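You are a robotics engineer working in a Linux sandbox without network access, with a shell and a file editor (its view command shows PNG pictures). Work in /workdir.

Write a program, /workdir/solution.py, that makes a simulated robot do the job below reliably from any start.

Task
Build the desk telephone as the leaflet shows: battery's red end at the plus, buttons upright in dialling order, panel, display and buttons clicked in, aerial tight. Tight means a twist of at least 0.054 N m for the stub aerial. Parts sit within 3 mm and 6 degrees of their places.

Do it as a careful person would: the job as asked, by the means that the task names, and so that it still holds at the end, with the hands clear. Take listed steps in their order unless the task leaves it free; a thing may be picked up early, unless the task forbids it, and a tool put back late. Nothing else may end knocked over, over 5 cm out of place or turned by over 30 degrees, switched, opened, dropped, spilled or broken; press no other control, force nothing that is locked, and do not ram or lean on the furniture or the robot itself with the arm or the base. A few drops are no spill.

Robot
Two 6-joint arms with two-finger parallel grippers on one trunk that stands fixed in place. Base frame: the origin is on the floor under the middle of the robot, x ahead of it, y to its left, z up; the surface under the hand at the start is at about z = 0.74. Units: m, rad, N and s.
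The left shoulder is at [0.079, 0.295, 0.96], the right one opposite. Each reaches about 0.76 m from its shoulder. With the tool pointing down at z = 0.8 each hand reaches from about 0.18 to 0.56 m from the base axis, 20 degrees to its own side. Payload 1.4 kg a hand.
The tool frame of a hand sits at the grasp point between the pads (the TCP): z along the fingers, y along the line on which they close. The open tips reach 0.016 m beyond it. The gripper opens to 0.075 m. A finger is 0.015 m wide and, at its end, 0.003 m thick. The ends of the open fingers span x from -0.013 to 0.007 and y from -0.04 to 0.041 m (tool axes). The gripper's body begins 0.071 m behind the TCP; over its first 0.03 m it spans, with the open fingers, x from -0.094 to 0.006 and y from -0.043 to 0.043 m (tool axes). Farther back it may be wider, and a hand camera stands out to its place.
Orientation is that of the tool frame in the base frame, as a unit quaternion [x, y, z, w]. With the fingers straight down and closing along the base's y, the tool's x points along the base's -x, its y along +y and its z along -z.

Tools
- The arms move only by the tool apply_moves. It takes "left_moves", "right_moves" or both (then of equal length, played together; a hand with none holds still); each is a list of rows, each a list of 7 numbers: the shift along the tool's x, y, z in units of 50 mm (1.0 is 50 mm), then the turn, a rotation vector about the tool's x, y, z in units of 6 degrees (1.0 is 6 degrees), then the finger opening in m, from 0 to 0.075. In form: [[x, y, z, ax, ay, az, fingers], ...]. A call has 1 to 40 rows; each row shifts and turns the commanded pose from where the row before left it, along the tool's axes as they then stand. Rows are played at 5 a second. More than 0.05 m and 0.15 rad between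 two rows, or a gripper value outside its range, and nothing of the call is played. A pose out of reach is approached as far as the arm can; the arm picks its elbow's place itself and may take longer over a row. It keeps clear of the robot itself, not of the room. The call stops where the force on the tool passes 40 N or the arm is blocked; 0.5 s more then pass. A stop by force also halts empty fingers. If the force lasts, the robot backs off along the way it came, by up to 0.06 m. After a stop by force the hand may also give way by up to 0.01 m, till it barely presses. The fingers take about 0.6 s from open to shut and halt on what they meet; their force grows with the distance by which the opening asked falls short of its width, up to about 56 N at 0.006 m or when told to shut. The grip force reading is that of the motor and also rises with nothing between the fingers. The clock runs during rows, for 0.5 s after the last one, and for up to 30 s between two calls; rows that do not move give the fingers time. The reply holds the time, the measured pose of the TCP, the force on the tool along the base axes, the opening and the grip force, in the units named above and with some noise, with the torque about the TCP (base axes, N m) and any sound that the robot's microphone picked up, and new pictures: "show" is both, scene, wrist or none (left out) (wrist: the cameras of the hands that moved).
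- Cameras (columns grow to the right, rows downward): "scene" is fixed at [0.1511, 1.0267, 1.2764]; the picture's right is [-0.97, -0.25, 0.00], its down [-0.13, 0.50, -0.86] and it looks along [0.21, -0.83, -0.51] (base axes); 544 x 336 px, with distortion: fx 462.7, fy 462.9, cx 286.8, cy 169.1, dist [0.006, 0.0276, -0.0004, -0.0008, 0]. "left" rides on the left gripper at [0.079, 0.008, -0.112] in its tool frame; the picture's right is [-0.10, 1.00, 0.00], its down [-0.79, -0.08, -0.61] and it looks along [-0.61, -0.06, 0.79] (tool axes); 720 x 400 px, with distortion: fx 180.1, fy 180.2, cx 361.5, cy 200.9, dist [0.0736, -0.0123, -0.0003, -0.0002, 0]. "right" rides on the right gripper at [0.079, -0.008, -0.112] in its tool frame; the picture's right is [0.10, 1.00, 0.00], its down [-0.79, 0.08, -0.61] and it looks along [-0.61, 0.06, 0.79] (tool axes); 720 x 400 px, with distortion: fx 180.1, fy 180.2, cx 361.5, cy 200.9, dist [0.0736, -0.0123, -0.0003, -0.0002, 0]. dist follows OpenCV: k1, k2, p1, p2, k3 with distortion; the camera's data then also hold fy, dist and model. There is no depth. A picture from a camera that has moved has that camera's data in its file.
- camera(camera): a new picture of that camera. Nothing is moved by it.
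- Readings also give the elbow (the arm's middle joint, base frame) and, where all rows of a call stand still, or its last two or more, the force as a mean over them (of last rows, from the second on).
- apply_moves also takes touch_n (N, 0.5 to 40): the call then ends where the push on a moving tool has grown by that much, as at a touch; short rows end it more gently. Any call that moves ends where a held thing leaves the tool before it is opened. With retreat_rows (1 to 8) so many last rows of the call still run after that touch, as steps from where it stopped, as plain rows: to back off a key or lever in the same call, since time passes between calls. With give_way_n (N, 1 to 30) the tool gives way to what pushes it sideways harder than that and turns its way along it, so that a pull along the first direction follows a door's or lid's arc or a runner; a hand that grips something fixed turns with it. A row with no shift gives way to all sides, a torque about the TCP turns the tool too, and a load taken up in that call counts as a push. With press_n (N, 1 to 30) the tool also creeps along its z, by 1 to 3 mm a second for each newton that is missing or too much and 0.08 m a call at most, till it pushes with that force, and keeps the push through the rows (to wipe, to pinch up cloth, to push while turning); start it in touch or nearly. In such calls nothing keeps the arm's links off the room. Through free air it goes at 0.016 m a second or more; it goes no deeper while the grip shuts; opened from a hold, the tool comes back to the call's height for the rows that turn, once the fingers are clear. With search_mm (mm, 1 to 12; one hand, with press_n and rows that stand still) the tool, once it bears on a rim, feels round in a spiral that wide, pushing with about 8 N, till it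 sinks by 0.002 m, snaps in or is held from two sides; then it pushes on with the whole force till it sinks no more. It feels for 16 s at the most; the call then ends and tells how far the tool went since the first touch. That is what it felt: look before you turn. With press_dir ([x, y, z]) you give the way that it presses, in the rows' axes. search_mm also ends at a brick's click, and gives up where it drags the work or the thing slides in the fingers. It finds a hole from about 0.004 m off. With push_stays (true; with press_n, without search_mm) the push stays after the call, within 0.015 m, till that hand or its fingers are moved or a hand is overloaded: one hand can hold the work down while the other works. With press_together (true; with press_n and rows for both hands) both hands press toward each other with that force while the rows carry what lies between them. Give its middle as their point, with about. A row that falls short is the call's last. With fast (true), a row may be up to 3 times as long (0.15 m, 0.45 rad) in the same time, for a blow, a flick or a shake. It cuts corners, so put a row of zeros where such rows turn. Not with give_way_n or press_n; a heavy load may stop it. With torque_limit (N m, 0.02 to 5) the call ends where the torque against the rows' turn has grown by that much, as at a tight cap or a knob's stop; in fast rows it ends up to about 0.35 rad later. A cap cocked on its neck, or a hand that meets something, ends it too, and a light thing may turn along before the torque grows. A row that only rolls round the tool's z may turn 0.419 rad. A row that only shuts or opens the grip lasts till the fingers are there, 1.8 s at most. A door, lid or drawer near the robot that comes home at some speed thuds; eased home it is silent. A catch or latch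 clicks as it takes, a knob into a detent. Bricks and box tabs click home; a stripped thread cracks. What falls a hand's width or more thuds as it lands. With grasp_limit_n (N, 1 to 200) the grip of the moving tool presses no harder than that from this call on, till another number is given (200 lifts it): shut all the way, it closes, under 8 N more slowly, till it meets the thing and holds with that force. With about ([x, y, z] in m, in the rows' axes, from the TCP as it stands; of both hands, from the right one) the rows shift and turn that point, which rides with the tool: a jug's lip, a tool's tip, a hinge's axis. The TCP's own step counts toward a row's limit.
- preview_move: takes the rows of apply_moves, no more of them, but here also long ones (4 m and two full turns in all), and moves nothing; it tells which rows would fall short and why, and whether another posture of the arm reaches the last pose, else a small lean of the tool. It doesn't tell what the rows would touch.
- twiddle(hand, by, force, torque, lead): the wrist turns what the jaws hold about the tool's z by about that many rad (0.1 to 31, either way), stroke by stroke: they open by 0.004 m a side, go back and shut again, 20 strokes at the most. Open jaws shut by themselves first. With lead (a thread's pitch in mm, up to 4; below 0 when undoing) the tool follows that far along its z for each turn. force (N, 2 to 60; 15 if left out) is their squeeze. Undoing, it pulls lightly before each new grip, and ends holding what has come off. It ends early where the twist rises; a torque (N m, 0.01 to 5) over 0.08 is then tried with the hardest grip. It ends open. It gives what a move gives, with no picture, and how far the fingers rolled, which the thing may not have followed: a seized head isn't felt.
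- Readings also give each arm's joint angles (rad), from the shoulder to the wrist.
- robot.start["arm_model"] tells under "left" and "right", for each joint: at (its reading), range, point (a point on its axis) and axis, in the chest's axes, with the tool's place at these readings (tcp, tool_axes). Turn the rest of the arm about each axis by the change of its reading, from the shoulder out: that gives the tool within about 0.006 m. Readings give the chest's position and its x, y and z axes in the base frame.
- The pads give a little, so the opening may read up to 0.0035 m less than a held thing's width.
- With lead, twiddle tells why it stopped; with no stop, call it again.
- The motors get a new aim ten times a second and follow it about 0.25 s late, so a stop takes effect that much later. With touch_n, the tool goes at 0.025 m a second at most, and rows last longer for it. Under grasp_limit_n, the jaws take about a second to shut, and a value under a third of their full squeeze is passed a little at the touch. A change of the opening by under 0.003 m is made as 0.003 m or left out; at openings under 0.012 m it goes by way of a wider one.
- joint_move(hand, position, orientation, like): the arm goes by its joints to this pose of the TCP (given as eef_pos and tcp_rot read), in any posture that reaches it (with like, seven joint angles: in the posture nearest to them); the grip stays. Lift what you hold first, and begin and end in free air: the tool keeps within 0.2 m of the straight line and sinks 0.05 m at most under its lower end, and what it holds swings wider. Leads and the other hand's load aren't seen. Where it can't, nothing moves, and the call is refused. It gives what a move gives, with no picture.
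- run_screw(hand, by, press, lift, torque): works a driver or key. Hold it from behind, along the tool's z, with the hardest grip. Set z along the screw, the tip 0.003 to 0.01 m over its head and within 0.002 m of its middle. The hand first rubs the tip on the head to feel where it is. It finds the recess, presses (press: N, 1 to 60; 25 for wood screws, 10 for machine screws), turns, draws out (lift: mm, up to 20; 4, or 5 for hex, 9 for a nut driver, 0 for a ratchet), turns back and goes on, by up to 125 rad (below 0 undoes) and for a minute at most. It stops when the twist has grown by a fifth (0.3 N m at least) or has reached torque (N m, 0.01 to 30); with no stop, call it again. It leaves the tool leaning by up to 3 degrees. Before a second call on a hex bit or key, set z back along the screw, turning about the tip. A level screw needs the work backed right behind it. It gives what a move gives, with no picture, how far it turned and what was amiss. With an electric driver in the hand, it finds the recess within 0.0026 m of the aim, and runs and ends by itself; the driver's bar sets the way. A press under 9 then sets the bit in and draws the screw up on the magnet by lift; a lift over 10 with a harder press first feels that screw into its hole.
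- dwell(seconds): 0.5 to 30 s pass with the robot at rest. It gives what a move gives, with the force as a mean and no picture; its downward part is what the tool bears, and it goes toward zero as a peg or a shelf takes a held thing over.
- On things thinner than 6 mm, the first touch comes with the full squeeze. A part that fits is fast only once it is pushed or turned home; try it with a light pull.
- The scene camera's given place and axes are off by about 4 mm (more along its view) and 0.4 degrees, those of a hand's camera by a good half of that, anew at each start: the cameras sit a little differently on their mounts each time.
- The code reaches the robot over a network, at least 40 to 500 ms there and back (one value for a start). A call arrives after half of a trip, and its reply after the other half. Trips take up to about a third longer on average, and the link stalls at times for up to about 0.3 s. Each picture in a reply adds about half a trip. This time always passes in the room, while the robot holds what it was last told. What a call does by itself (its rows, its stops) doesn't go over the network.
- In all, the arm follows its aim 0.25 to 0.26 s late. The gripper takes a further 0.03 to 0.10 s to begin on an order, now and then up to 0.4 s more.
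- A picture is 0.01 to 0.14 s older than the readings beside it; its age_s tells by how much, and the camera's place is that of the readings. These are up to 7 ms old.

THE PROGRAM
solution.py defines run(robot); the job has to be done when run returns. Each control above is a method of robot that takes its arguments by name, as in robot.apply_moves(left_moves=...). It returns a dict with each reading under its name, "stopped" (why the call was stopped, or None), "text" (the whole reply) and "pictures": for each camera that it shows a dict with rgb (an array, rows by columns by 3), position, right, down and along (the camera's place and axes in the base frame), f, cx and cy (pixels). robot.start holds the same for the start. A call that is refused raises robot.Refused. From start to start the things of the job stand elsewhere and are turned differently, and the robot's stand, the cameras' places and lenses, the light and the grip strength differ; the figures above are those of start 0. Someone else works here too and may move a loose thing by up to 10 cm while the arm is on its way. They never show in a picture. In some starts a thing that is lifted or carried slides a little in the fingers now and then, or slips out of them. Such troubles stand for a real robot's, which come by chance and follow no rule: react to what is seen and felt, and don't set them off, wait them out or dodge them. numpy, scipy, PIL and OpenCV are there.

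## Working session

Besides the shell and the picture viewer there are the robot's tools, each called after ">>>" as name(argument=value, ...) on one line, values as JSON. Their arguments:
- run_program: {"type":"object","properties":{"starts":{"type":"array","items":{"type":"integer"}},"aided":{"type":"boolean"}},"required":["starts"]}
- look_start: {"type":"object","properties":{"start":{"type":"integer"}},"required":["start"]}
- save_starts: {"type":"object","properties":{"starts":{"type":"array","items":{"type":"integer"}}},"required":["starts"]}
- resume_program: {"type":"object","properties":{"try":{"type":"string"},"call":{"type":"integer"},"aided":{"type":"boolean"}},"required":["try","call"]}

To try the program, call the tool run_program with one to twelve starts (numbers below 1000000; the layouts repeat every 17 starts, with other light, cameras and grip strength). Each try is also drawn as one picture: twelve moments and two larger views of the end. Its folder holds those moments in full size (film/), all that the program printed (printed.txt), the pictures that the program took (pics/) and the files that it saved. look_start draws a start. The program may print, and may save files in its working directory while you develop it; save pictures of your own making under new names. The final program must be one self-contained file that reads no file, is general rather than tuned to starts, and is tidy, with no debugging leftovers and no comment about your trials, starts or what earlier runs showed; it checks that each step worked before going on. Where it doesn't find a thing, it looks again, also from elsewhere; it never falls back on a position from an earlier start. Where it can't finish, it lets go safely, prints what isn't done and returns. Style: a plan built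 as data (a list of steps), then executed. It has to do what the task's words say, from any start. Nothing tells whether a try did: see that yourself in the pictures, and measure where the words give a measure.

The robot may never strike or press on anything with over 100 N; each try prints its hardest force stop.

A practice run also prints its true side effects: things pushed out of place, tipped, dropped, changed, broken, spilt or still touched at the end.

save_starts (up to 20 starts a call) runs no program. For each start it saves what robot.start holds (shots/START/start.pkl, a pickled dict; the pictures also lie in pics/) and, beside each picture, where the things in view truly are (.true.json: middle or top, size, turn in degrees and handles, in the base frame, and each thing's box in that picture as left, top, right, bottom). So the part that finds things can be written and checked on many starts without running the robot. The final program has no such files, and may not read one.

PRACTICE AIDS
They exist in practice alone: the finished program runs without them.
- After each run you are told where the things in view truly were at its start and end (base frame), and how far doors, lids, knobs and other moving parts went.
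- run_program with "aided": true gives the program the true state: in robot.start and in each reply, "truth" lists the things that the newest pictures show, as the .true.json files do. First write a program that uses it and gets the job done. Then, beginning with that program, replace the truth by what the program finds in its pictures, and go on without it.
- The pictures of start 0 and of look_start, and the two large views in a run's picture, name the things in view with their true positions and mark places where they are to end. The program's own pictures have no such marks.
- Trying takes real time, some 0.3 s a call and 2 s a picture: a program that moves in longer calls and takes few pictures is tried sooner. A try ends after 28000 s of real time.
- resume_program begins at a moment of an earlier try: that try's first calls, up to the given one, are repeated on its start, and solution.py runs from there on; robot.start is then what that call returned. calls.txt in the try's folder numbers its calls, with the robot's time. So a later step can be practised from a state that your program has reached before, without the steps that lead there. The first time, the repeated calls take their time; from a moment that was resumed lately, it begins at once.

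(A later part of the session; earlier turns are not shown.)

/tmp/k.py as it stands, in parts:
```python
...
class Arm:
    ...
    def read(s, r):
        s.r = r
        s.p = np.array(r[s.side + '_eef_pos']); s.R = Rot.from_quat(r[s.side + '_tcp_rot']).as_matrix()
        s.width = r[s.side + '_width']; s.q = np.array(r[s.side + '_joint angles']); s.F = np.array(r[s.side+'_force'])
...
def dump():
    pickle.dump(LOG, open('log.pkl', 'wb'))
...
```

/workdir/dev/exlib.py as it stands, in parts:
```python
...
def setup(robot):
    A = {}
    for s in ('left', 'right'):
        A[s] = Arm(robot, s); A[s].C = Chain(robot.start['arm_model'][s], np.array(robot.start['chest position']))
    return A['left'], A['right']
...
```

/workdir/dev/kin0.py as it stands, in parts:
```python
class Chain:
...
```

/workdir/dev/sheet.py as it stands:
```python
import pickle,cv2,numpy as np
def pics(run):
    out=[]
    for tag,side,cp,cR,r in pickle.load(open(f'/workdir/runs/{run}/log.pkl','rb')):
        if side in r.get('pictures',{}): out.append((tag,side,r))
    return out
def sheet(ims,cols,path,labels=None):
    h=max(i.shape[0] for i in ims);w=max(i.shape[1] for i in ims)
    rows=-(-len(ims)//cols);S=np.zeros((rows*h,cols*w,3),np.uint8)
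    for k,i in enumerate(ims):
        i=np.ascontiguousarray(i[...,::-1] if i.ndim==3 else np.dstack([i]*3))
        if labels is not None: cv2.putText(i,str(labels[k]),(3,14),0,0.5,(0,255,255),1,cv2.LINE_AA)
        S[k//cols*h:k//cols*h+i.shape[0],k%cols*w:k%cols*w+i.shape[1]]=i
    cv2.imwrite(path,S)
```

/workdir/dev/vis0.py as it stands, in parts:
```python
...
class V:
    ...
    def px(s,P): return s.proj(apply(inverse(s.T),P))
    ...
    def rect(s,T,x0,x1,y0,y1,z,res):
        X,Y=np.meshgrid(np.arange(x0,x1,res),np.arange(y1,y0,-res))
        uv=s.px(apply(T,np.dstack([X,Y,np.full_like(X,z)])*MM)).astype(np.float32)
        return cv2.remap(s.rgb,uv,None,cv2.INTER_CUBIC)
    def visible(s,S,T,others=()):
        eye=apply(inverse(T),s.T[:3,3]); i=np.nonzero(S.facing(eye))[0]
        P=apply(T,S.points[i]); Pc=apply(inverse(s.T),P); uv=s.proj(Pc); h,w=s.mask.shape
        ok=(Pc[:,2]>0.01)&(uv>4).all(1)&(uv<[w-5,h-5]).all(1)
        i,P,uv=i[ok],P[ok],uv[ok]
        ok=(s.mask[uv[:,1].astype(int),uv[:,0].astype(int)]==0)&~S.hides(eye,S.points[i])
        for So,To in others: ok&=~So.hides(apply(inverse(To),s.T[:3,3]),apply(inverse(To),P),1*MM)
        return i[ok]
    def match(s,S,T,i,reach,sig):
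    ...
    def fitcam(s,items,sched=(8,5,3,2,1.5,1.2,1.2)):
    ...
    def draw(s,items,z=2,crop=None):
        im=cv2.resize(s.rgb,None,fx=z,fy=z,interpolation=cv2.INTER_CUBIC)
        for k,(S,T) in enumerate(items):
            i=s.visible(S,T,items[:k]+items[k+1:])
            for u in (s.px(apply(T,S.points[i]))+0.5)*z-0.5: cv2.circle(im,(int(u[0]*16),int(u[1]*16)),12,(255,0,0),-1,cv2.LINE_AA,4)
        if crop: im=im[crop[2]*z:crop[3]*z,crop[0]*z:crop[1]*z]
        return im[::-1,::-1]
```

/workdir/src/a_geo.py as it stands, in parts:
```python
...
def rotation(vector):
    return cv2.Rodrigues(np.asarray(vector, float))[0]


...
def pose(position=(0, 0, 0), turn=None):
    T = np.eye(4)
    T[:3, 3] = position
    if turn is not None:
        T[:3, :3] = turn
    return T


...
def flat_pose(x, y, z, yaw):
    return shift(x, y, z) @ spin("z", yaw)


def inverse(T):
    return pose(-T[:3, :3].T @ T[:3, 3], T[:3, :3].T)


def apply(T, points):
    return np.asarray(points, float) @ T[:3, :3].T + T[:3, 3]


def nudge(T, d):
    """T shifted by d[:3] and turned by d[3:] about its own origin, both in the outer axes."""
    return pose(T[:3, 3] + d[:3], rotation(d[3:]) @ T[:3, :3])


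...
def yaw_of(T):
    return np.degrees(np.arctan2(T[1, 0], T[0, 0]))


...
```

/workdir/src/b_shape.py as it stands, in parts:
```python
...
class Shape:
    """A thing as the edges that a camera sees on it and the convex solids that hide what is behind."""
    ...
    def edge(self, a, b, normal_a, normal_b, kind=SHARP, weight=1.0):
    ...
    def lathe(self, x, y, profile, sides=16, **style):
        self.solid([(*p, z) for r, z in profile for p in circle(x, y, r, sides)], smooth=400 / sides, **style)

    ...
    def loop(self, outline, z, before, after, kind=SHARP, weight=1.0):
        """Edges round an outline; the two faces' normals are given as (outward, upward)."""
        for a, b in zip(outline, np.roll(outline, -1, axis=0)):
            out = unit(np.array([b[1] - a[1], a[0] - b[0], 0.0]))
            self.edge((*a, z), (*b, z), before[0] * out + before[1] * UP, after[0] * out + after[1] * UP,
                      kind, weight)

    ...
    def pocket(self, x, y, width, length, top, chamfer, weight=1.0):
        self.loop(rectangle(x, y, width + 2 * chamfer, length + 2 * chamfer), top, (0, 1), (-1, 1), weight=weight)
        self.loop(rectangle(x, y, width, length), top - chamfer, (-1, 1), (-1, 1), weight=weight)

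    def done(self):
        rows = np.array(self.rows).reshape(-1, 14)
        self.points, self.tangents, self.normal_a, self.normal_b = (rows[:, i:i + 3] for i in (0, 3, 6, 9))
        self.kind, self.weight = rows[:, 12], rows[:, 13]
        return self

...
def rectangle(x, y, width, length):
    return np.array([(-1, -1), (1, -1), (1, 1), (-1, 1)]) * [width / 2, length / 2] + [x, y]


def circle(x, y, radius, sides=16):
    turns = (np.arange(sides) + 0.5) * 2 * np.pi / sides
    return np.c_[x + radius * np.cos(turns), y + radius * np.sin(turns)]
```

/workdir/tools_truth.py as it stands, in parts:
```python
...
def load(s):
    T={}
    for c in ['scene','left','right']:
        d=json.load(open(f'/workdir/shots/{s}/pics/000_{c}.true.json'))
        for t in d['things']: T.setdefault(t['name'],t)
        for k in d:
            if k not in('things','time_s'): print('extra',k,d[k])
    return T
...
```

View /tmp/a.png

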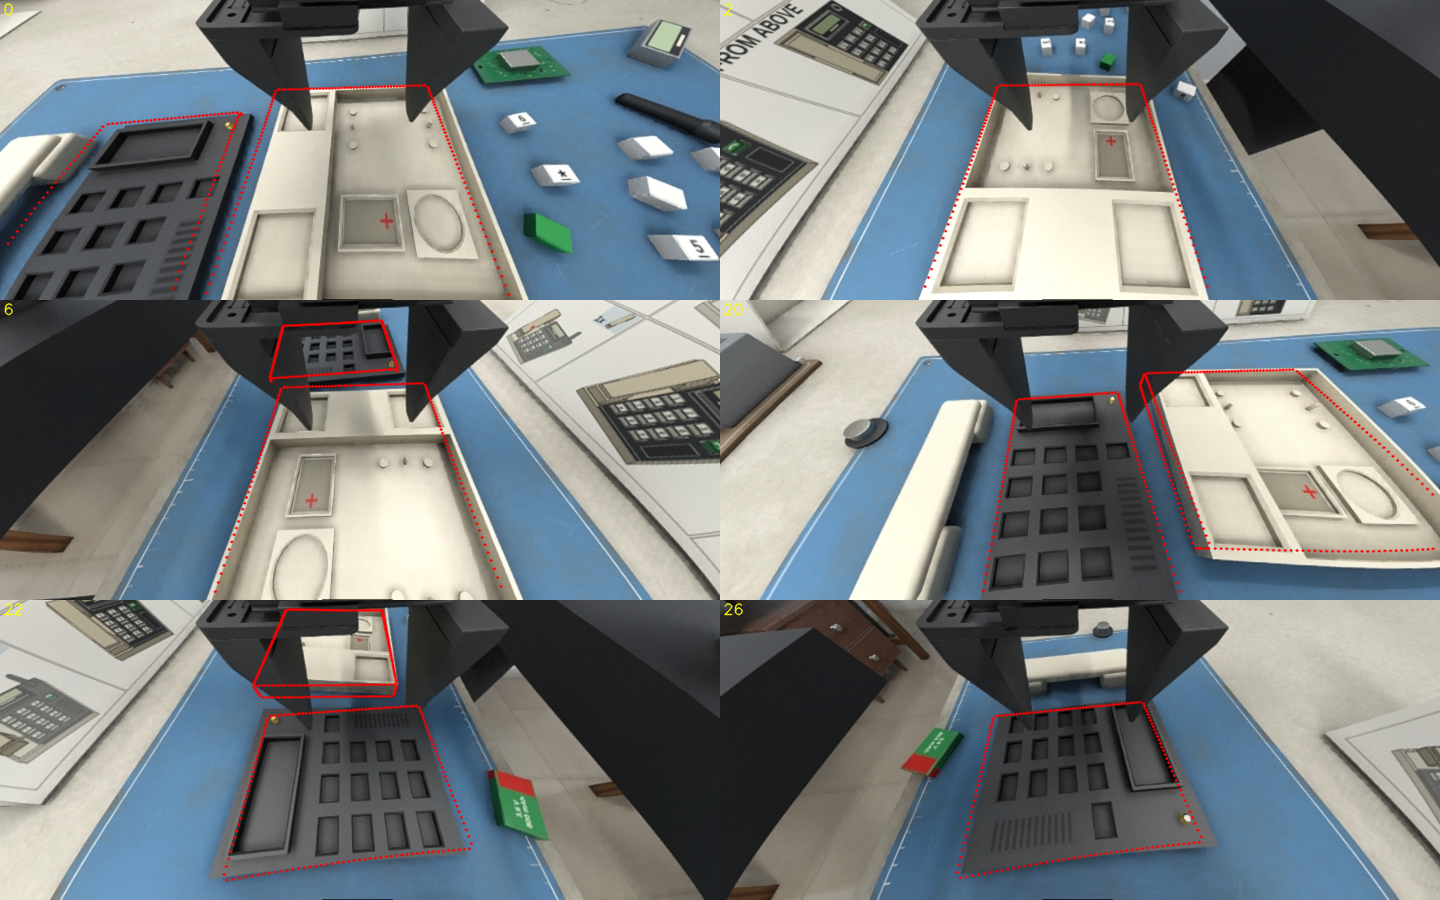

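```bash
cd /workdir/dev; cat > /tmp/t.py <<'E'
exec(open('/workdir/dev/vis0.py').read())
P=pics('005_start0'); Vs=[V(r,sd) for t,sd,r in P]
masks={}
for sd in('left','right'):
    st=np.array([v.rgb.max(2) for v in Vs if v.side==sd and v.w>0.07])
    m=(np.percentile(st,35,axis=0)<75)&(np.percentile(st,85,axis=0)<100); m[:150]=0; m[:8,320:400]=1; m[262:,200:520]=1
    masks[sd]=cv2.dilate(cv2.morphologyEx(m.astype(np.uint8),cv2.MORPH_CLOSE,np.ones((7,7))),np.ones((7,7)))
for v in Vs: v.mask=masks[v.side]
pickle.dump(masks,open('/tmp/masks.pkl','wb'))
B=Shape(4); B.box(-95,95,-90,90,0,24); B.done()
N=Shape(4); N.box(-66,66,-90,90,6,15,foot=0); N.done()
Tb=flat_pose(.381,.135,.746,-94); Tp=flat_pose(.365,.33,.746,-90)
it=[(B,Tb),(N,Tp)]
rng=np.random.default_rng(0)
for i,v in enumerate(Vs[:40]):
    keep=v.img; b=(keep[...,2]-keep[...,0])/(keep[...,2]+keep[...,0]+20)
    v.img=np.dstack([np.clip(b*500,20,120)]*3).astype(np.float32); best=(-1,None)
    for k in range(5):
        v.T=nudge(v.T0,rng.normal(size=6)*[.003,.003,.003,.01,.01,.01]*(k>0))
        sc,n=v.fitcam(it,(15,12,8,6,4,3,2))
        if sc>best[0]: best=(sc,v.T)
    v.T=best[1]; v.img=keep
    sc,n=v.fitcam(it,(2,1.5,1.5)); g=gap(v.T,v.T0)
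    print(i,'%.2f'%sc,n,g[:3]*1e3,g[3:]/DEG)
pickle.dump([v.T for v in Vs],open('/tmp/T5.pkl','wb'))
def grid(im,x0,x1,y0,y1,res):
    im=im.copy()
    for x in range(-90,100,10):
        u=int((x-x0)/res); cv2.line(im,(u,0),(u,8),(255,0,0),1); cv2.putText(im,str(x),(u-8,20),0,0.35,(255,0,0))
        u=int((y1-x)/res); cv2.line(im,(0,u),(8,u),(255,0,0),1); cv2.putText(im,str(x),(10,u+4),0,0.35,(255,0,0))
    return im
R=(-100,100,-100,100)
ims=[grid(Vs[0].rect(Tb,*R,24,.3),*R,.3),grid(Vs[0].rect(Tb,*R,5,.3),*R,.3),grid(cv2.convertScaleAbs(Vs[20].rect(Tp,*R,15,.3),alpha=2),*R,.3),grid(cv2.convertScaleAbs(Vs[22].rect(Tp,*R,15,.3),alpha=2),*R,.3)]
sheet(ims,2,'/tmp/a.png')
E
python3 /tmp/t.py
```

```text
0 1.09 208 [13.47  -1.226 -1.36 ] [3.142 2.239 1.587]
1 1.25 189 [11.634 -5.025  0.558] [3.845 1.995 1.914]
2 1.29 103 [ 6.317 -2.401 -0.655] [3.656 1.562 2.028]
3 1.25 183 [11.323 -6.213  1.194] [3.834 1.904 1.582]
4 1.09 209 [13.366 -1.558 -1.468] [3.241 2.319 1.478]
5 1.06 245 [12.961  2.764 -6.699] [2.922 2.708 1.365]
6 1.15 149 [  9.966   5.39  -12.363] [3.002 3.398 1.482]
7 1.08 247 [13.94   3.868 -6.211] [2.925 2.557 1.783]
8 1.03 147 [ 9.577 -0.006 -1.493] [3.107 2.486 2.639]
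9 0.82 165 [38.07   2.024 -8.358] [1.621 4.303 0.878]
10 0.94 259 [14.928 10.288 -4.198] [3.061 1.405 1.729]
11 1.26 86 [ 9.647 -0.13  -0.82 ] [2.004 3.415 1.747]
12 0.91 108 [ 22.475  -5.344 -15.713] [2.464 2.134 2.034]
13 0.82 190 [15.253 23.352 -5.082] [-0.798  2.257 -1.186]
14 1.11 106 [ 6.405 -4.763 -0.692] [1.817 3.711 2.586]
15 1.02 144 [14.262  2.621 -1.017] [1.06  3.632 1.026]
16 0.97 181 [18.184  8.792 -8.921] [2.915 2.728 2.863]
17 0.96 246 [ 7.514 -2.388  0.846] [2.454 3.523 2.433]
18 1.02 208 [ 9.229 -0.3   -0.868] [2.33  2.23  2.179]
19 0.95 269 [11.152  8.86  -3.303] [2.376 1.805 1.591]
20 0.97 276 [12.377 -4.789  1.033] [1.183 3.193 1.722]
21 0.93 304 [10.483 -7.988  1.185] [1.789 3.186 1.753]
22 0.88 220 [ 5.148 -6.721 -2.094] [2.006 3.254 1.82 ]
23 0.93 304 [10.751 -9.203  1.461] [1.829 3.195 1.462]
24 0.97 276 [11.848 -4.825  1.283] [1.194 3.303 1.606]
25 0.96 259 [11.994 -3.003 -2.443] [1.089 3.466 1.568]
26 0.92 138 [ 7.75  -0.439 -5.993] [0.25  3.598 1.363]
27 0.96 257 [12.245 -2.099 -2.041] [1.061 3.306 1.929]
28 0.75 376 [ 6.581 -8.263  3.133] [0.897 5.554 2.371]
29 0.87 325 [ 9.13  -2.875  0.892] [0.877 3.295 2.317]
30 0.88 206 [11.696  2.5    1.86 ] [0.737 3.853 2.168]
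31 1.04 257 [ 4.667 -9.742 -1.285] [0.282 3.969 2.205]
32 0.97 189 [12.631 -2.673  1.377] [0.772 3.962 1.952]
33 1.07 145 [ 9.378  2.085 -2.251] [1.025 2.757 1.961]
34 1.00 303 [  4.953 -12.486  -1.46 ] [-0.704  4.353  2.114]
35 0.74 178 [ -3.059 -17.196  -0.462] [ 2.692 -0.159  4.765]
36 1.05 74 [ 8.986 -1.638 -0.831] [-0.293  3.059  1.996]
37 0.70 392 [  8.596 -13.041  -3.713] [-1.284  5.115  1.622]
38 0.95 302 [ 8.239 -6.428  0.537] [-0.302  3.526  2.265]
39 0.69 182 [ 9.263 -9.147 -2.327] [1.776 2.955 1.968]
```

View /tmp/a.png

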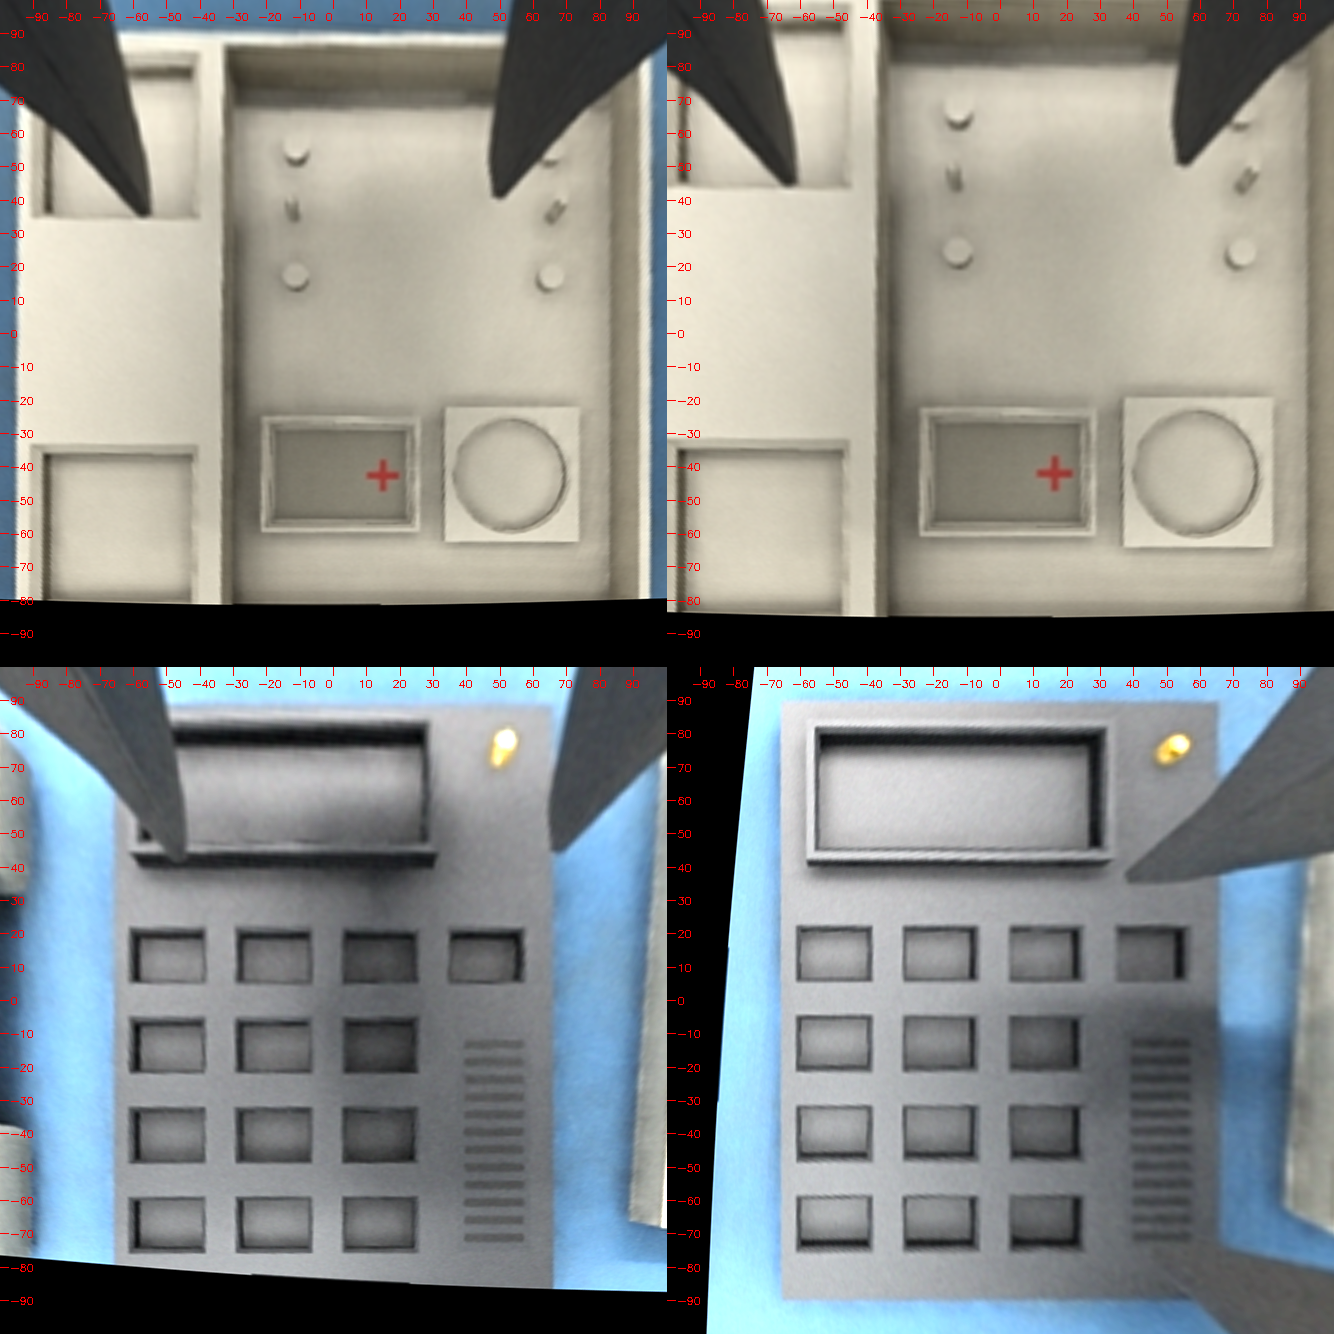

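```bash
cd /workdir/dev; cat > ba0.py <<'E'
exec(open('/workdir/dev/vis0.py').read())
from scipy.spatial import cKDTree
class Obj:
    def __init__(s,build,par,T,free='xya',fixed=()):
        s.build,s.par,s.T,s.free,s.fixed=build,dict(par),T,free,fixed; s.make()
    def make(s):
        s.S=s.build(**s.par); s.keys=[k for k in s.par if k not in s.fixed]; s.D=[]
        for k in s.keys:
            p=dict(s.par);p[k]+=2e-3;S2=s.build(**p)
            d,j=cKDTree(np.c_[S2.points,np.abs(S2.tangents)*1e-3,(S2.normal_a+S2.normal_b)*1e-3]).query(np.c_[s.S.points,np.abs(s.S.tangents)*1e-3,(s.S.normal_a+s.S.normal_b)*1e-3])
            s.D.append((S2.points[j]-s.S.points)/2e-3*(d<5e-5)[:,None])
        s.D=np.array(s.D).reshape(len(s.keys),len(s.S.points),3)
def ba(Vs,objs,sig,cams=True,maxd=0.3,occ=(),prior=None):
    n=sum(len(o.keys)+len(o.free) for o in objs); H=np.zeros((n,n)); g=np.zeros(n); back=[]; tot=[]
    for v in Vs:
        Js,Jc,rs,Ws=[],[],[],[]; o0=0
        for k,o in enumerate(objs):
            i=v.visible(o.S,o.T,[(x.S,x.T) for x in objs if x is not o]+list(occ)); m=len(o.keys)+len(o.free)
            i=i[np.linalg.norm(apply(o.T,o.S.points[i])-v.T[:3,3],axis=1)<maxd]
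            if len(i):
                tg,nn,w,pos=v.match(o.S,o.T,i,np.ceil(2*sig),sig); P=apply(o.T,o.S.points[i]); uv=v.px(P)
                G=np.array([((v.px(P+e*1e-6)-uv)*nn).sum(1)/1e-6 for e in np.eye(3)]).T
                J=np.zeros((len(i),n)); J[:,o0:o0+len(o.keys)]=np.einsum('kni,ni->nk',o.D[:,i]@o.T[:3,:3].T,G)
                cr=np.cross(P-o.T[:3,3],G)
                for a,c in enumerate(o.free): J[:,o0+len(o.keys)+a]=G[:,'xyz'.index(c)]*MM if c in 'xyz' else cr[:,'rpa'.index(c)]*DEG
                Js.append(J); Jc.append(-np.c_[G*MM,np.cross(P-v.T[:3,3],G)*DEG]); rs.append(-pos); Ws.append(w/(1+(pos/(0.5*sig))**2)**2)
            o0+=m
        if not Js: back.append(None); continue
        J,C,r,W=map(np.concatenate,(Js,Jc,rs,Ws)); A=np.linalg.inv(C.T@(C*W[:,None])+np.eye(6)*(.02 if cams else 1e9)); Bm=C.T@(J*W[:,None]); c=C.T@(W*r)
        H+=J.T@(J*W[:,None])-Bm.T@A@Bm; g+=J.T@(W*r)-Bm.T@A@c; back.append((A,Bm,c)); tot.append((np.sqrt((W*r*r).sum()/W.sum()),W.mean())); v.H=C.T@(C*W[:,None])
    d=-np.linalg.solve(H+np.eye(n)*.3,g); sd=np.sqrt(np.diag(np.linalg.inv(H+np.eye(n)*1e-3)))*0.5
    for v,b in zip(Vs,back):
        if b: v.T=nudge(v.T,-b[0]@(b[2]+b[1]@d)*np.repeat([MM,DEG],3))
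    o0=0
    for o in objs:
        o.sd={}
        for k in o.keys: o.par[k]+=d[o0]; o.sd[k]=sd[o0]; o0+=1
        e=np.zeros(6)
        for c in o.free: e['xyzrpa'.index(c)]=d[o0]*(MM if c in 'xyz' else DEG); o0+=1
        o.T=nudge(o.T,e); o.make()
    return np.array(tot)
def show(o): print(' '.join('%s=%.2f(%.2f)'%(k,o.par[k],o.sd[k]) for k in o.keys),'| T',o.T[:3,3]*1e3,yaw_of(o.T))
def ring(S,x,y,w,l,t,z0,z1,**kw):
    S.box(x-w/2-t,x-w/2,y-l/2-t,y+l/2+t,z0,z1,**kw);S.box(x+w/2,x+w/2+t,y-l/2-t,y+l/2+t,z0,z1,**kw)
    S.box(x-w/2,x+w/2,y-l/2-t,y-l/2,z0,z1,**kw);S.box(x-w/2,x+w/2,y+l/2,y+l/2+t,z0,z1,**kw)
def base(H,cx0,cx1,cy,fz,kx,ky,kw,kl,kc,kd,bx,by,bw,bl,bz,biw,bil,sx,sy,sw,sz,sr,px0,px1,py0,py1,pr,pz,nx0,nx1,ny,nr,nz,ux):
    S=Shape(3.07)
    S.loop(rectangle(0,0,190,180),H,(0,1),(1,0)); S.loop(rectangle(0,0,190,180),0,(1,0),(1,0),weight=0.01)
    for x,y in rectangle(0,0,190,180): S.edge((x,y,0),(x,y,H),(np.sign(x),0,0),(0,np.sign(y),0))
    S.loop(rectangle((cx0+cx1)/2,0,cx1-cx0,2*cy),H,(0,1),(-1,0)); S.loop(rectangle((cx0+cx1)/2,0,cx1-cx0,2*cy),fz,(0,1),(-1,0),HOLLOW,.5)
    ring(S,(cx0+cx1)/2,0,cx1-cx0,2*cy,2.9,0,H,edges=False); S.box(-95,cx0,-30,30,0,H,edges=False);S.box(-95,cx0,-90,90,0,H-kd,edges=False)
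    for s in(-1,1):
        S.pocket(kx,s*ky,kw,kl,H,kc); ring(S,kx,s*ky,kw,kl,3,0,H-kc,edges=False);ring(S,kx,s*ky,kw+2*kc,kl+2*kc,2,0,H,edges=False)
        S.loop(rectangle(kx,s*ky,kw,kl),H-kd,(0,1),(-1,0),HOLLOW,.5)
    S.box(bx-bw/2,bx+bw/2,by-bl/2,by+bl/2,fz,fz+.1,edges=False); S.loop(rectangle(bx,by,bw,bl),bz,(0,1),(1,0)); S.loop(rectangle(bx,by,biw,bil),bz-1.2,(-1,1),(-1,1))
    S.loop(rectangle(sx,sy,sw,sw),sz,(0,1),(1,0)); S.loop(circle(sx,sy,sr,32),sz,(0,1),(-1,1))
    for x in(px0,px1):
        for y in (py0,py1): S.lathe(x,y,[(pr,fz),(pr,pz)],foot=0)
    for x in (nx0,nx1): S.lathe(x,ny,[(nr,fz),(nr,nz-2),(nr*.4,nz)],foot=0,sides=12)
    for s in(-1,1):
        for a,b in((1.1,5.1),(-5.1,-1.1)):
            S.edge((ux+a,by+s*1.1,fz+.2),(ux+b,by+s*1.1,fz+.2),UP,UP); S.edge((ux+s*1.1,by+a,fz+.2),(ux+s*1.1,by+b,fz+.2),UP,UP)
    return S.done()
BP=dict(H=24,cx0=-34,cx1=92,cy=87,fz=4,kx=-65.3,ky=59,kw=45,kl=45,kc=2,kd=7,bx=2,by=-42,bw=53,bl=38,bz=8,biw=47,bil=33,sx=58,sy=-42,sw=44,sz=8,sr=19,px0=-12,px1=72,py0=23,py1=65,pr=4,pz=7,nx0=-14,nx1=74,ny=44,nr=2,nz=14,ux=16)
def panel(H,z0,x0,dx,y0,dy,pw,pl,pc,pd,fx,fy,fw,fl,fz,fiw,fil,tx,ty,tr,tz,gx0,gx1):
    S=Shape(3.07); S.loop(rectangle(0,0,132,180),H,(0,1),(1,0)); S.loop(rectangle(0,0,132,180),z0,(1,0),(1,0),weight=.3); S.box(-66,66,-90,90,z0,H-pd,edges=False)
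    for r in range(4):
        for c in range(3+(r==0)):
            S.pocket(x0+c*dx,y0-r*dy,pw,pl,H,pc); S.loop(rectangle(x0+c*dx,y0-r*dy,pw,pl),H-pd,(0,1),(-1,0),HOLLOW,.5)
    for r in range(-1,4): S.box(-66,66,y0-(r+1)*dy+pl/2,y0-r*dy-pl/2,z0,H-pc,edges=False) if r<3 else S.box(-66,66,-90,y0-r*dy-pl/2,z0,H-pc,edges=False)
    for c in range(-1,4): S.box(max(-66,x0+c*dx+pw/2),min(66,x0+(c+1)*dx-pw/2),-90,90,z0,H-pc,edges=False)
    S.loop(rectangle(fx,fy,fw,fl),fz,(0,1),(1,0)); S.loop(rectangle(fx,fy,fw,fl),H,(0,1),(1,0),HOLLOW,.5); S.loop(rectangle(fx,fy,fiw,fil),fz-1.3,(-1,1),(-1,1)); S.loop(rectangle(fx,fy,fiw,fil),H,(0,1),(-1,0),HOLLOW,.5)
    ring(S,fx,fy,fiw,fil,(fw-fiw)/2-.1,H,fz-.8,edges=False)
    S.lathe(tx,ty,[(tr,H),(tr,tz-1),(tr-1,tz)],sides=12)
    return S.done()
PP=dict(H=15,z0=6,x0=-50,dx=32,y0=14,dy=27,pw=20.6,pl=14.6,pc=1.3,pd=7,fx=-13,fy=61,fw=87,fl=39,fz=22,fiw=80.6,fil=32.6,tx=50,ty=73,tr=3,tz=23,gx0=40,gx1=57)
E
cat > /tmp/t.py <<'E'
exec(open('/workdir/dev/ba0.py').read())
P=pics('005_start0'); Vs=[V(r,sd) for t,sd,r in P]; masks=pickle.load(open('/tmp/masks.pkl','rb'))
for v,T in zip(Vs,pickle.load(open('/tmp/T5.pkl','rb'))): v.mask=masks[v.side]; v.T=T
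B=Obj(base,BP,flat_pose(.381,.135,.746,-94),'',fixed=('H',)); N=Obj(panel,PP,flat_pose(.365,.33,.746,-90),'xya',fixed=('gx0','gx1'))
good=[i for i in range(40) if i not in(9,12,13,16,35,37,39,28)]
for sig in(3,2,2,1.5,1.5): t=ba([Vs[i] for i in good],[B,N],sig)
it=[(B.S,B.T),(N.S,N.T)];rng=np.random.default_rng(0)
for i in range(40):
    v=Vs[i]; best=(v.fitcam(it,(2,1.5))[0],v.T)
    if i not in good or i in(8,10,11,14,15):
      for k in range(14):
        j=rng.choice([j for j in good if abs(j-i)<5]); v.T=nudge(v.T0,gap(Vs[j].T,Vs[j].T0)+rng.normal(size=6)*[.002,.002,.002,.005,.005,.005]); sc=v.fitcam(it,(6,4,3,2,1.5))[0]
        if sc>best[0]: best=(sc,v.T)
    v.T=best[1]
for sig in(2,1.5,1.5,1.2,1.2,1,1,1,1,1): t=ba(Vs[:40],[B,N],sig)
print(t.T); show(B); show(N)
pickle.dump([v.T for v in Vs],open('/tmp/T5b.pkl','wb')); pickle.dump((B.par,B.T,N.par,N.T),open('/tmp/BN.pkl','wb'))
it=[(B.S,B.T),(N.S,N.T)]
I=[9,11,19,31]; sheet([Vs[i].draw(it,3,(230,490,0,190)) for i in I],2,'/tmp/a.png',I)
E
time python3 /tmp/t.py
```

```text
[[0.167 0.154 0.161 0.154 0.169 0.155 0.173 0.156 0.189 0.172 0.19  0.142 0.203 0.176 0.179 0.141 0.252 0.194 0.182 0.213 0.207 0.215 0.225 0.214 0.212 0.208 0.237
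  0.21  0.182 0.21  0.207 0.249 0.18  0.194 0.204 0.194 0.205 0.216 0.207 0.233]
 [0.719 0.766 0.729 0.775 0.695 0.74  0.732 0.74  0.676 0.683 0.705 0.792 0.528 0.727 0.732 0.814 0.451 0.631 0.679 0.597 0.601 0.586 0.565 0.587 0.596 0.612 0.553
  0.607 0.603 0.585 0.606 0.449 0.664 0.575 0.494 0.588 0.582 0.541 0.565 0.552]]
cx0=-33.78(0.02) cx1=91.75(0.02) cy=86.72(0.01) fz=4.99(0.03) kx=-65.85(0.01) ky=58.94(0.01) kw=45.43(0.02) kl=45.39(0.02) kc=2.54(0.01) kd=7.93(0.02) bx=2.03(0.02) by=-41.95(0.02) bw=51.99(0.05) bl=37.92(0.03) bz=9.08(0.03) biw=46.76(0.06) bil=32.84(0.04) sx=57.91(0.03) sy=-41.91(0.02) sw=43.97(0.03) sz=9.00(0.03) sr=19.42(0.02) px0=-12.91(0.03) px1=70.92(0.04) py0=23.07(0.04) py1=65.03(0.05) pr=3.91(0.02) pz=8.92(0.04) nx0=-13.91(0.03) nx1=71.91(0.04) ny=43.92(0.03) nr=2.08(0.02) nz=15.81(0.05) ux=16.16(0.05) | T [381. 135. 746.] -94.0
H=13.91(0.02) z0=4.51(0.07) x0=-49.92(0.02) dx=31.94(0.01) y0=13.77(0.02) dy=26.89(0.01) pw=21.12(0.02) pl=15.13(0.02) pc=0.89(0.01) pd=7.06(0.03) fx=-13.02(0.02) fy=58.49(0.03) fw=85.55(0.05) fl=37.06(0.04) fz=23.77(0.03) fiw=82.22(0.06) fil=35.96(0.04) tx=49.95(0.03) ty=74.04(0.04) tr=2.92(0.02) tz=20.96(0.04) | T [364.273 329.675 746.   ] -89.7691796942987
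real	1m34.446s
user	1m46.277s
sys	0m0.557s
```

View /tmp/a.png

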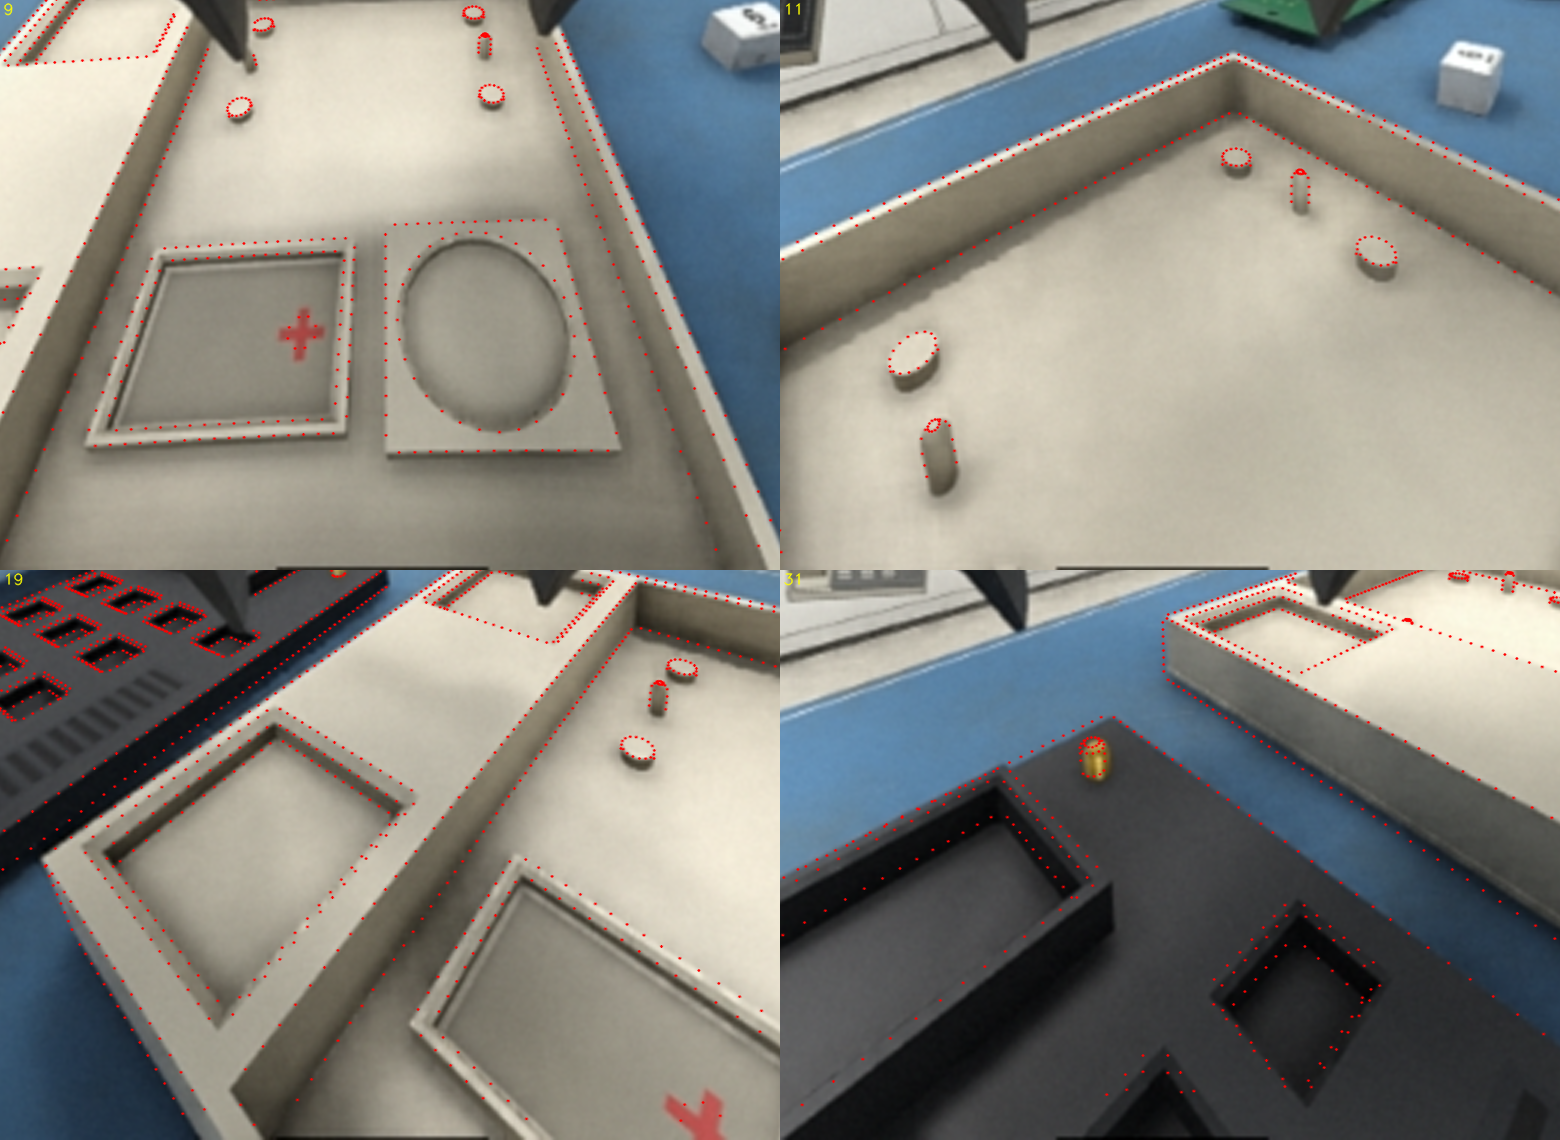

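```bash
cd /workdir/dev; cat > /tmp/t.py <<'E'
exec(open('/workdir/dev/ba0.py').read())
P=pics('005_start0'); Vs=[V(r,sd) for t,sd,r in P]; masks=pickle.load(open('/tmp/masks.pkl','rb'))
for v,T in zip(Vs,pickle.load(open('/tmp/T5b.pkl','rb'))): v.mask=masks[v.side]; v.T=T; v.img=v.img*(2 if 20<=Vs.index(v)<40 else 1)
bp,bT,pp,pT=pickle.load(open('/tmp/BN.pkl','rb'))
pp.update(H=14,fy=58,fw=87,fl=39,fiw=80.6,fil=32.6,fz=24,pw=20.6,pl=14.6,pc=1.3,y0=13.5,dy=27,dx=32,x0=-50)
B=Obj(base,bp,bT,'',fixed=tuple(bp)); N=Obj(panel,pp,pT,'xya',fixed=('gx0','gx1'))
for sig in(1.5,1.2,1.2,1,1,1,.8,.8): t=ba(Vs[:40],[B,N],sig)
show(N)
pickle.dump([(v.T,getattr(v,'H',None)) for v in Vs],open('/tmp/T5c.pkl','wb'));pickle.dump((B.par,B.T,N.par,N.T),open('/tmp/BN.pkl','wb'))
it=[(B.S,B.T),(N.S,N.T)]
for v in Vs: v.rgb=cv2.convertScaleAbs(v.rgb,alpha=2.2)
I=[28,31,33,37]; sheet([Vs[i].draw(it,3,(230,490,0,170)) for i in I],2,'/tmp/a.png',I)
E
python3 /tmp/t.py
cat > /tmp/arm.py <<'E'
exec(open('/workdir/dev/vis0.py').read()); Rot=Rotation; exec(open('/workdir/dev/kin0.py').read())
from scipy.optimize import least_squares
P=pics('005_start0'); Vs=[V(r,sd) for t,sd,r in P][:40]; TH=pickle.load(open('/tmp/T5c.pkl','rb'))
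d=pickle.load(open('/workdir/shots/0/start.pkl','rb')); C=Chain(d['arm_model']['left'],np.array(d['chest position']))
X=np.mean([gap(inverse(v.tool)@v.T0,inverse(Vs[0].tool)@Vs[0].T0) for v in Vs],0); X=nudge(inverse(Vs[0].tool)@Vs[0].T0,X)
def frames(q):
    Rm,t=np.eye(3),np.zeros(3);Pp,A=[],[]
    for pt,ax,dd in zip(C.point,C.axis,q-C.at):
        Pp.append(Rm@pt+t);A.append(Rm@ax);Rj=rotation(ax*dd);t=t+Rm@(pt-Rj@pt);Rm=Rm@Rj
    return np.array(Pp),np.array(A),pose(Rm@C.tcp+t,Rm@C.axes)
def tau(q):
    Pp,A,T=frames(q); ms=[(1,1.4,(Pp[1]+Pp[2])/2),(2,1.0,(Pp[2]+Pp[3])/2),(3,.45,Pp[4]),(4,.4,Pp[5]),(5,.7,apply(T,[-.044,0,-.11]))]
    return np.array([sum(np.cross(c-Pp[j],[0,0,-9.8*m])@A[j] for k,m,c in ms if k>=j) for j in range(6)])
Q=np.array([v.q for v in Vs]); TA=np.array([tau(q) for q in Q]); dirs=np.sign(np.diff(Q,axis=0,prepend=Q[:1]))
print(TA.mean(0),TA.std(0))
def res(x,mode):
    out=[]
    for v,(T,H),ta,di in zip(Vs,TH,TA,dirs):
        q=v.q+x[:6]+('s' in mode)*x[12:18]*ta+('b' in mode)*x[18:24]*di+('g' in mode)*x[30:36]*(v.q-Q.mean(0))
        Tm=frames(q)[2]@nudge(X,x[6:12])
        if 'w' in mode: Tm=nudge(np.eye(4),x[24:30])@Tm
        out.append(gap(T,Tm)/np.repeat([MM,DEG*.3],3))
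    return np.r_[np.ravel(out),x*10]
for mode in('','s','sb','sw','swb','swbg'):
    r=least_squares(res,np.zeros(36),args=(mode,),loss='soft_l1'); e=r.fun[:-36].reshape(-1,6)*[1,1,1,.3,.3,.3]
    print(mode,'rms',e.std(0),'\n  off deg',r.x[:6]/DEG,'cam',r.x[6:9]*1e3,r.x[9:12]/DEG,'\n  sag deg/Nm',r.x[12:18]/DEG,'back',r.x[18:24]/DEG,'\n  w',r.x[24:27]*1e3,r.x[27:30]/DEG,r.x[30:])
print(np.array([gap(v.T0,frames(v.q)[2]@X)/np.repeat([MM,DEG],3) for v in Vs]).std(0))
E
python3 /tmp/arm.py
```

```text
H=13.93(0.02) z0=4.50(0.07) x0=-49.96(0.02) dx=31.97(0.01) y0=13.92(0.02) dy=26.95(0.01) pw=20.51(0.01) pl=14.54(0.01) pc=1.20(0.01) pd=6.79(0.02) fx=-13.32(0.03) fy=58.60(0.03) fw=86.38(0.06) fl=37.34(0.04) fz=23.82(0.03) fiw=82.07(0.05) fil=35.69(0.05) tx=49.96(0.03) ty=74.04(0.04) tr=2.95(0.02) tz=20.95(0.05) | T [364.258 329.682 746.   ] -89.7651470447723
[ 0.     8.008  4.728  0.552 -0.015  0.   ] [0.    1.549 0.245 0.349 0.115 0.   ]
 rms [2.31  4.247 1.451 0.347 0.156 0.214] 
  off deg [-0.099  1.876 -2.819  4.342  1.365  0.887] cam [-7.289 -1.556  7.485] [-0.014 -0.154 -0.879] 
  sag deg/Nm [0. 0. 0. 0. 0. 0.] back [0. 0. 0. 0. 0. 0.] 
  w [0. 0. 0.] [0. 0. 0.] [0. 0. 0. 0. 0. 0.]
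s rms [1.683 4.315 0.869 0.358 0.245 0.233] 
  off deg [-0.093  3.543 -3.072  3.767  1.286  0.87 ] cam [-7.273 -0.715  5.455] [-0.115 -0.015 -0.868] 
  sag deg/Nm [ 0.    -0.163  0.049  0.244 -1.475  0.057] back [0. 0. 0. 0. 0. 0.] 
  w [0. 0. 0.] [0. 0. 0.] [0. 0. 0. 0. 0. 0.]
sb rms [1.653 4.123 0.875 0.346 0.238 0.179] 
  off deg [-0.053  3.519 -2.965  3.757  1.33   0.884] cam [-7.385 -0.783  5.3  ] [-0.118 -0.101 -0.881] 
  sag deg/Nm [ 0.    -0.152  0.021  0.287 -2.665  0.022] back [-0.151 -0.072 -0.027  0.013 -0.356 -0.013] 
  w [0. 0. 0.] [0. 0. 0.] [0. 0. 0. 0. 0. 0.]
sw rms [0.822 0.644 0.658 0.163 0.126 0.205] 
  off deg [-0.244  0.672  0.545  2.746  1.463  0.943] cam [-6.149  0.406  5.565] [-0.028 -0.149 -0.949] 
  sag deg/Nm [-0.     0.023  0.042  0.381  1.035  0.042] back [-0.  0.  0.  0. -0.  0.] 
  w [31.963 -8.108 -0.5  ] [-0.279 -1.153 -0.307] [0. 0. 0. 0. 0. 0.]
swb rms [0.653 0.518 0.607 0.16  0.111 0.142] 
  off deg [-0.259  0.721 -0.207  2.765  1.469  0.927] cam [-6.459  0.434  4.572] [-0.012 -0.14  -0.933] 
  sag deg/Nm [0.    0.017 0.194 0.319 0.885 0.027] back [-0.127 -0.089 -0.026 -0.017 -0.064 -0.059] 
  w [31.571 -8.258 -1.494] [-0.274 -1.14  -0.287] [0. 0. 0. 0. 0. 0.]
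swbg rms [0.632 0.518 0.588 0.158 0.11  0.134] 
  off deg [-0.275  2.337 -0.329  2.855  1.488  0.912] cam [-6.437  0.421  4.281] [-0.007 -0.119 -0.918] 
  sag deg/Nm [ 0.    -0.201  0.25   0.051  1.48   0.026] back [-0.132 -0.071 -0.018 -0.012 -0.074 -0.057] 
  w [31.695 -8.512 -1.749] [-0.275 -1.111 -0.274] [ 0.002  0.03  -0.003 -0.006  0.007 -0.   ]
[0.308 0.317 0.242 0.044 0.052 0.054]
```

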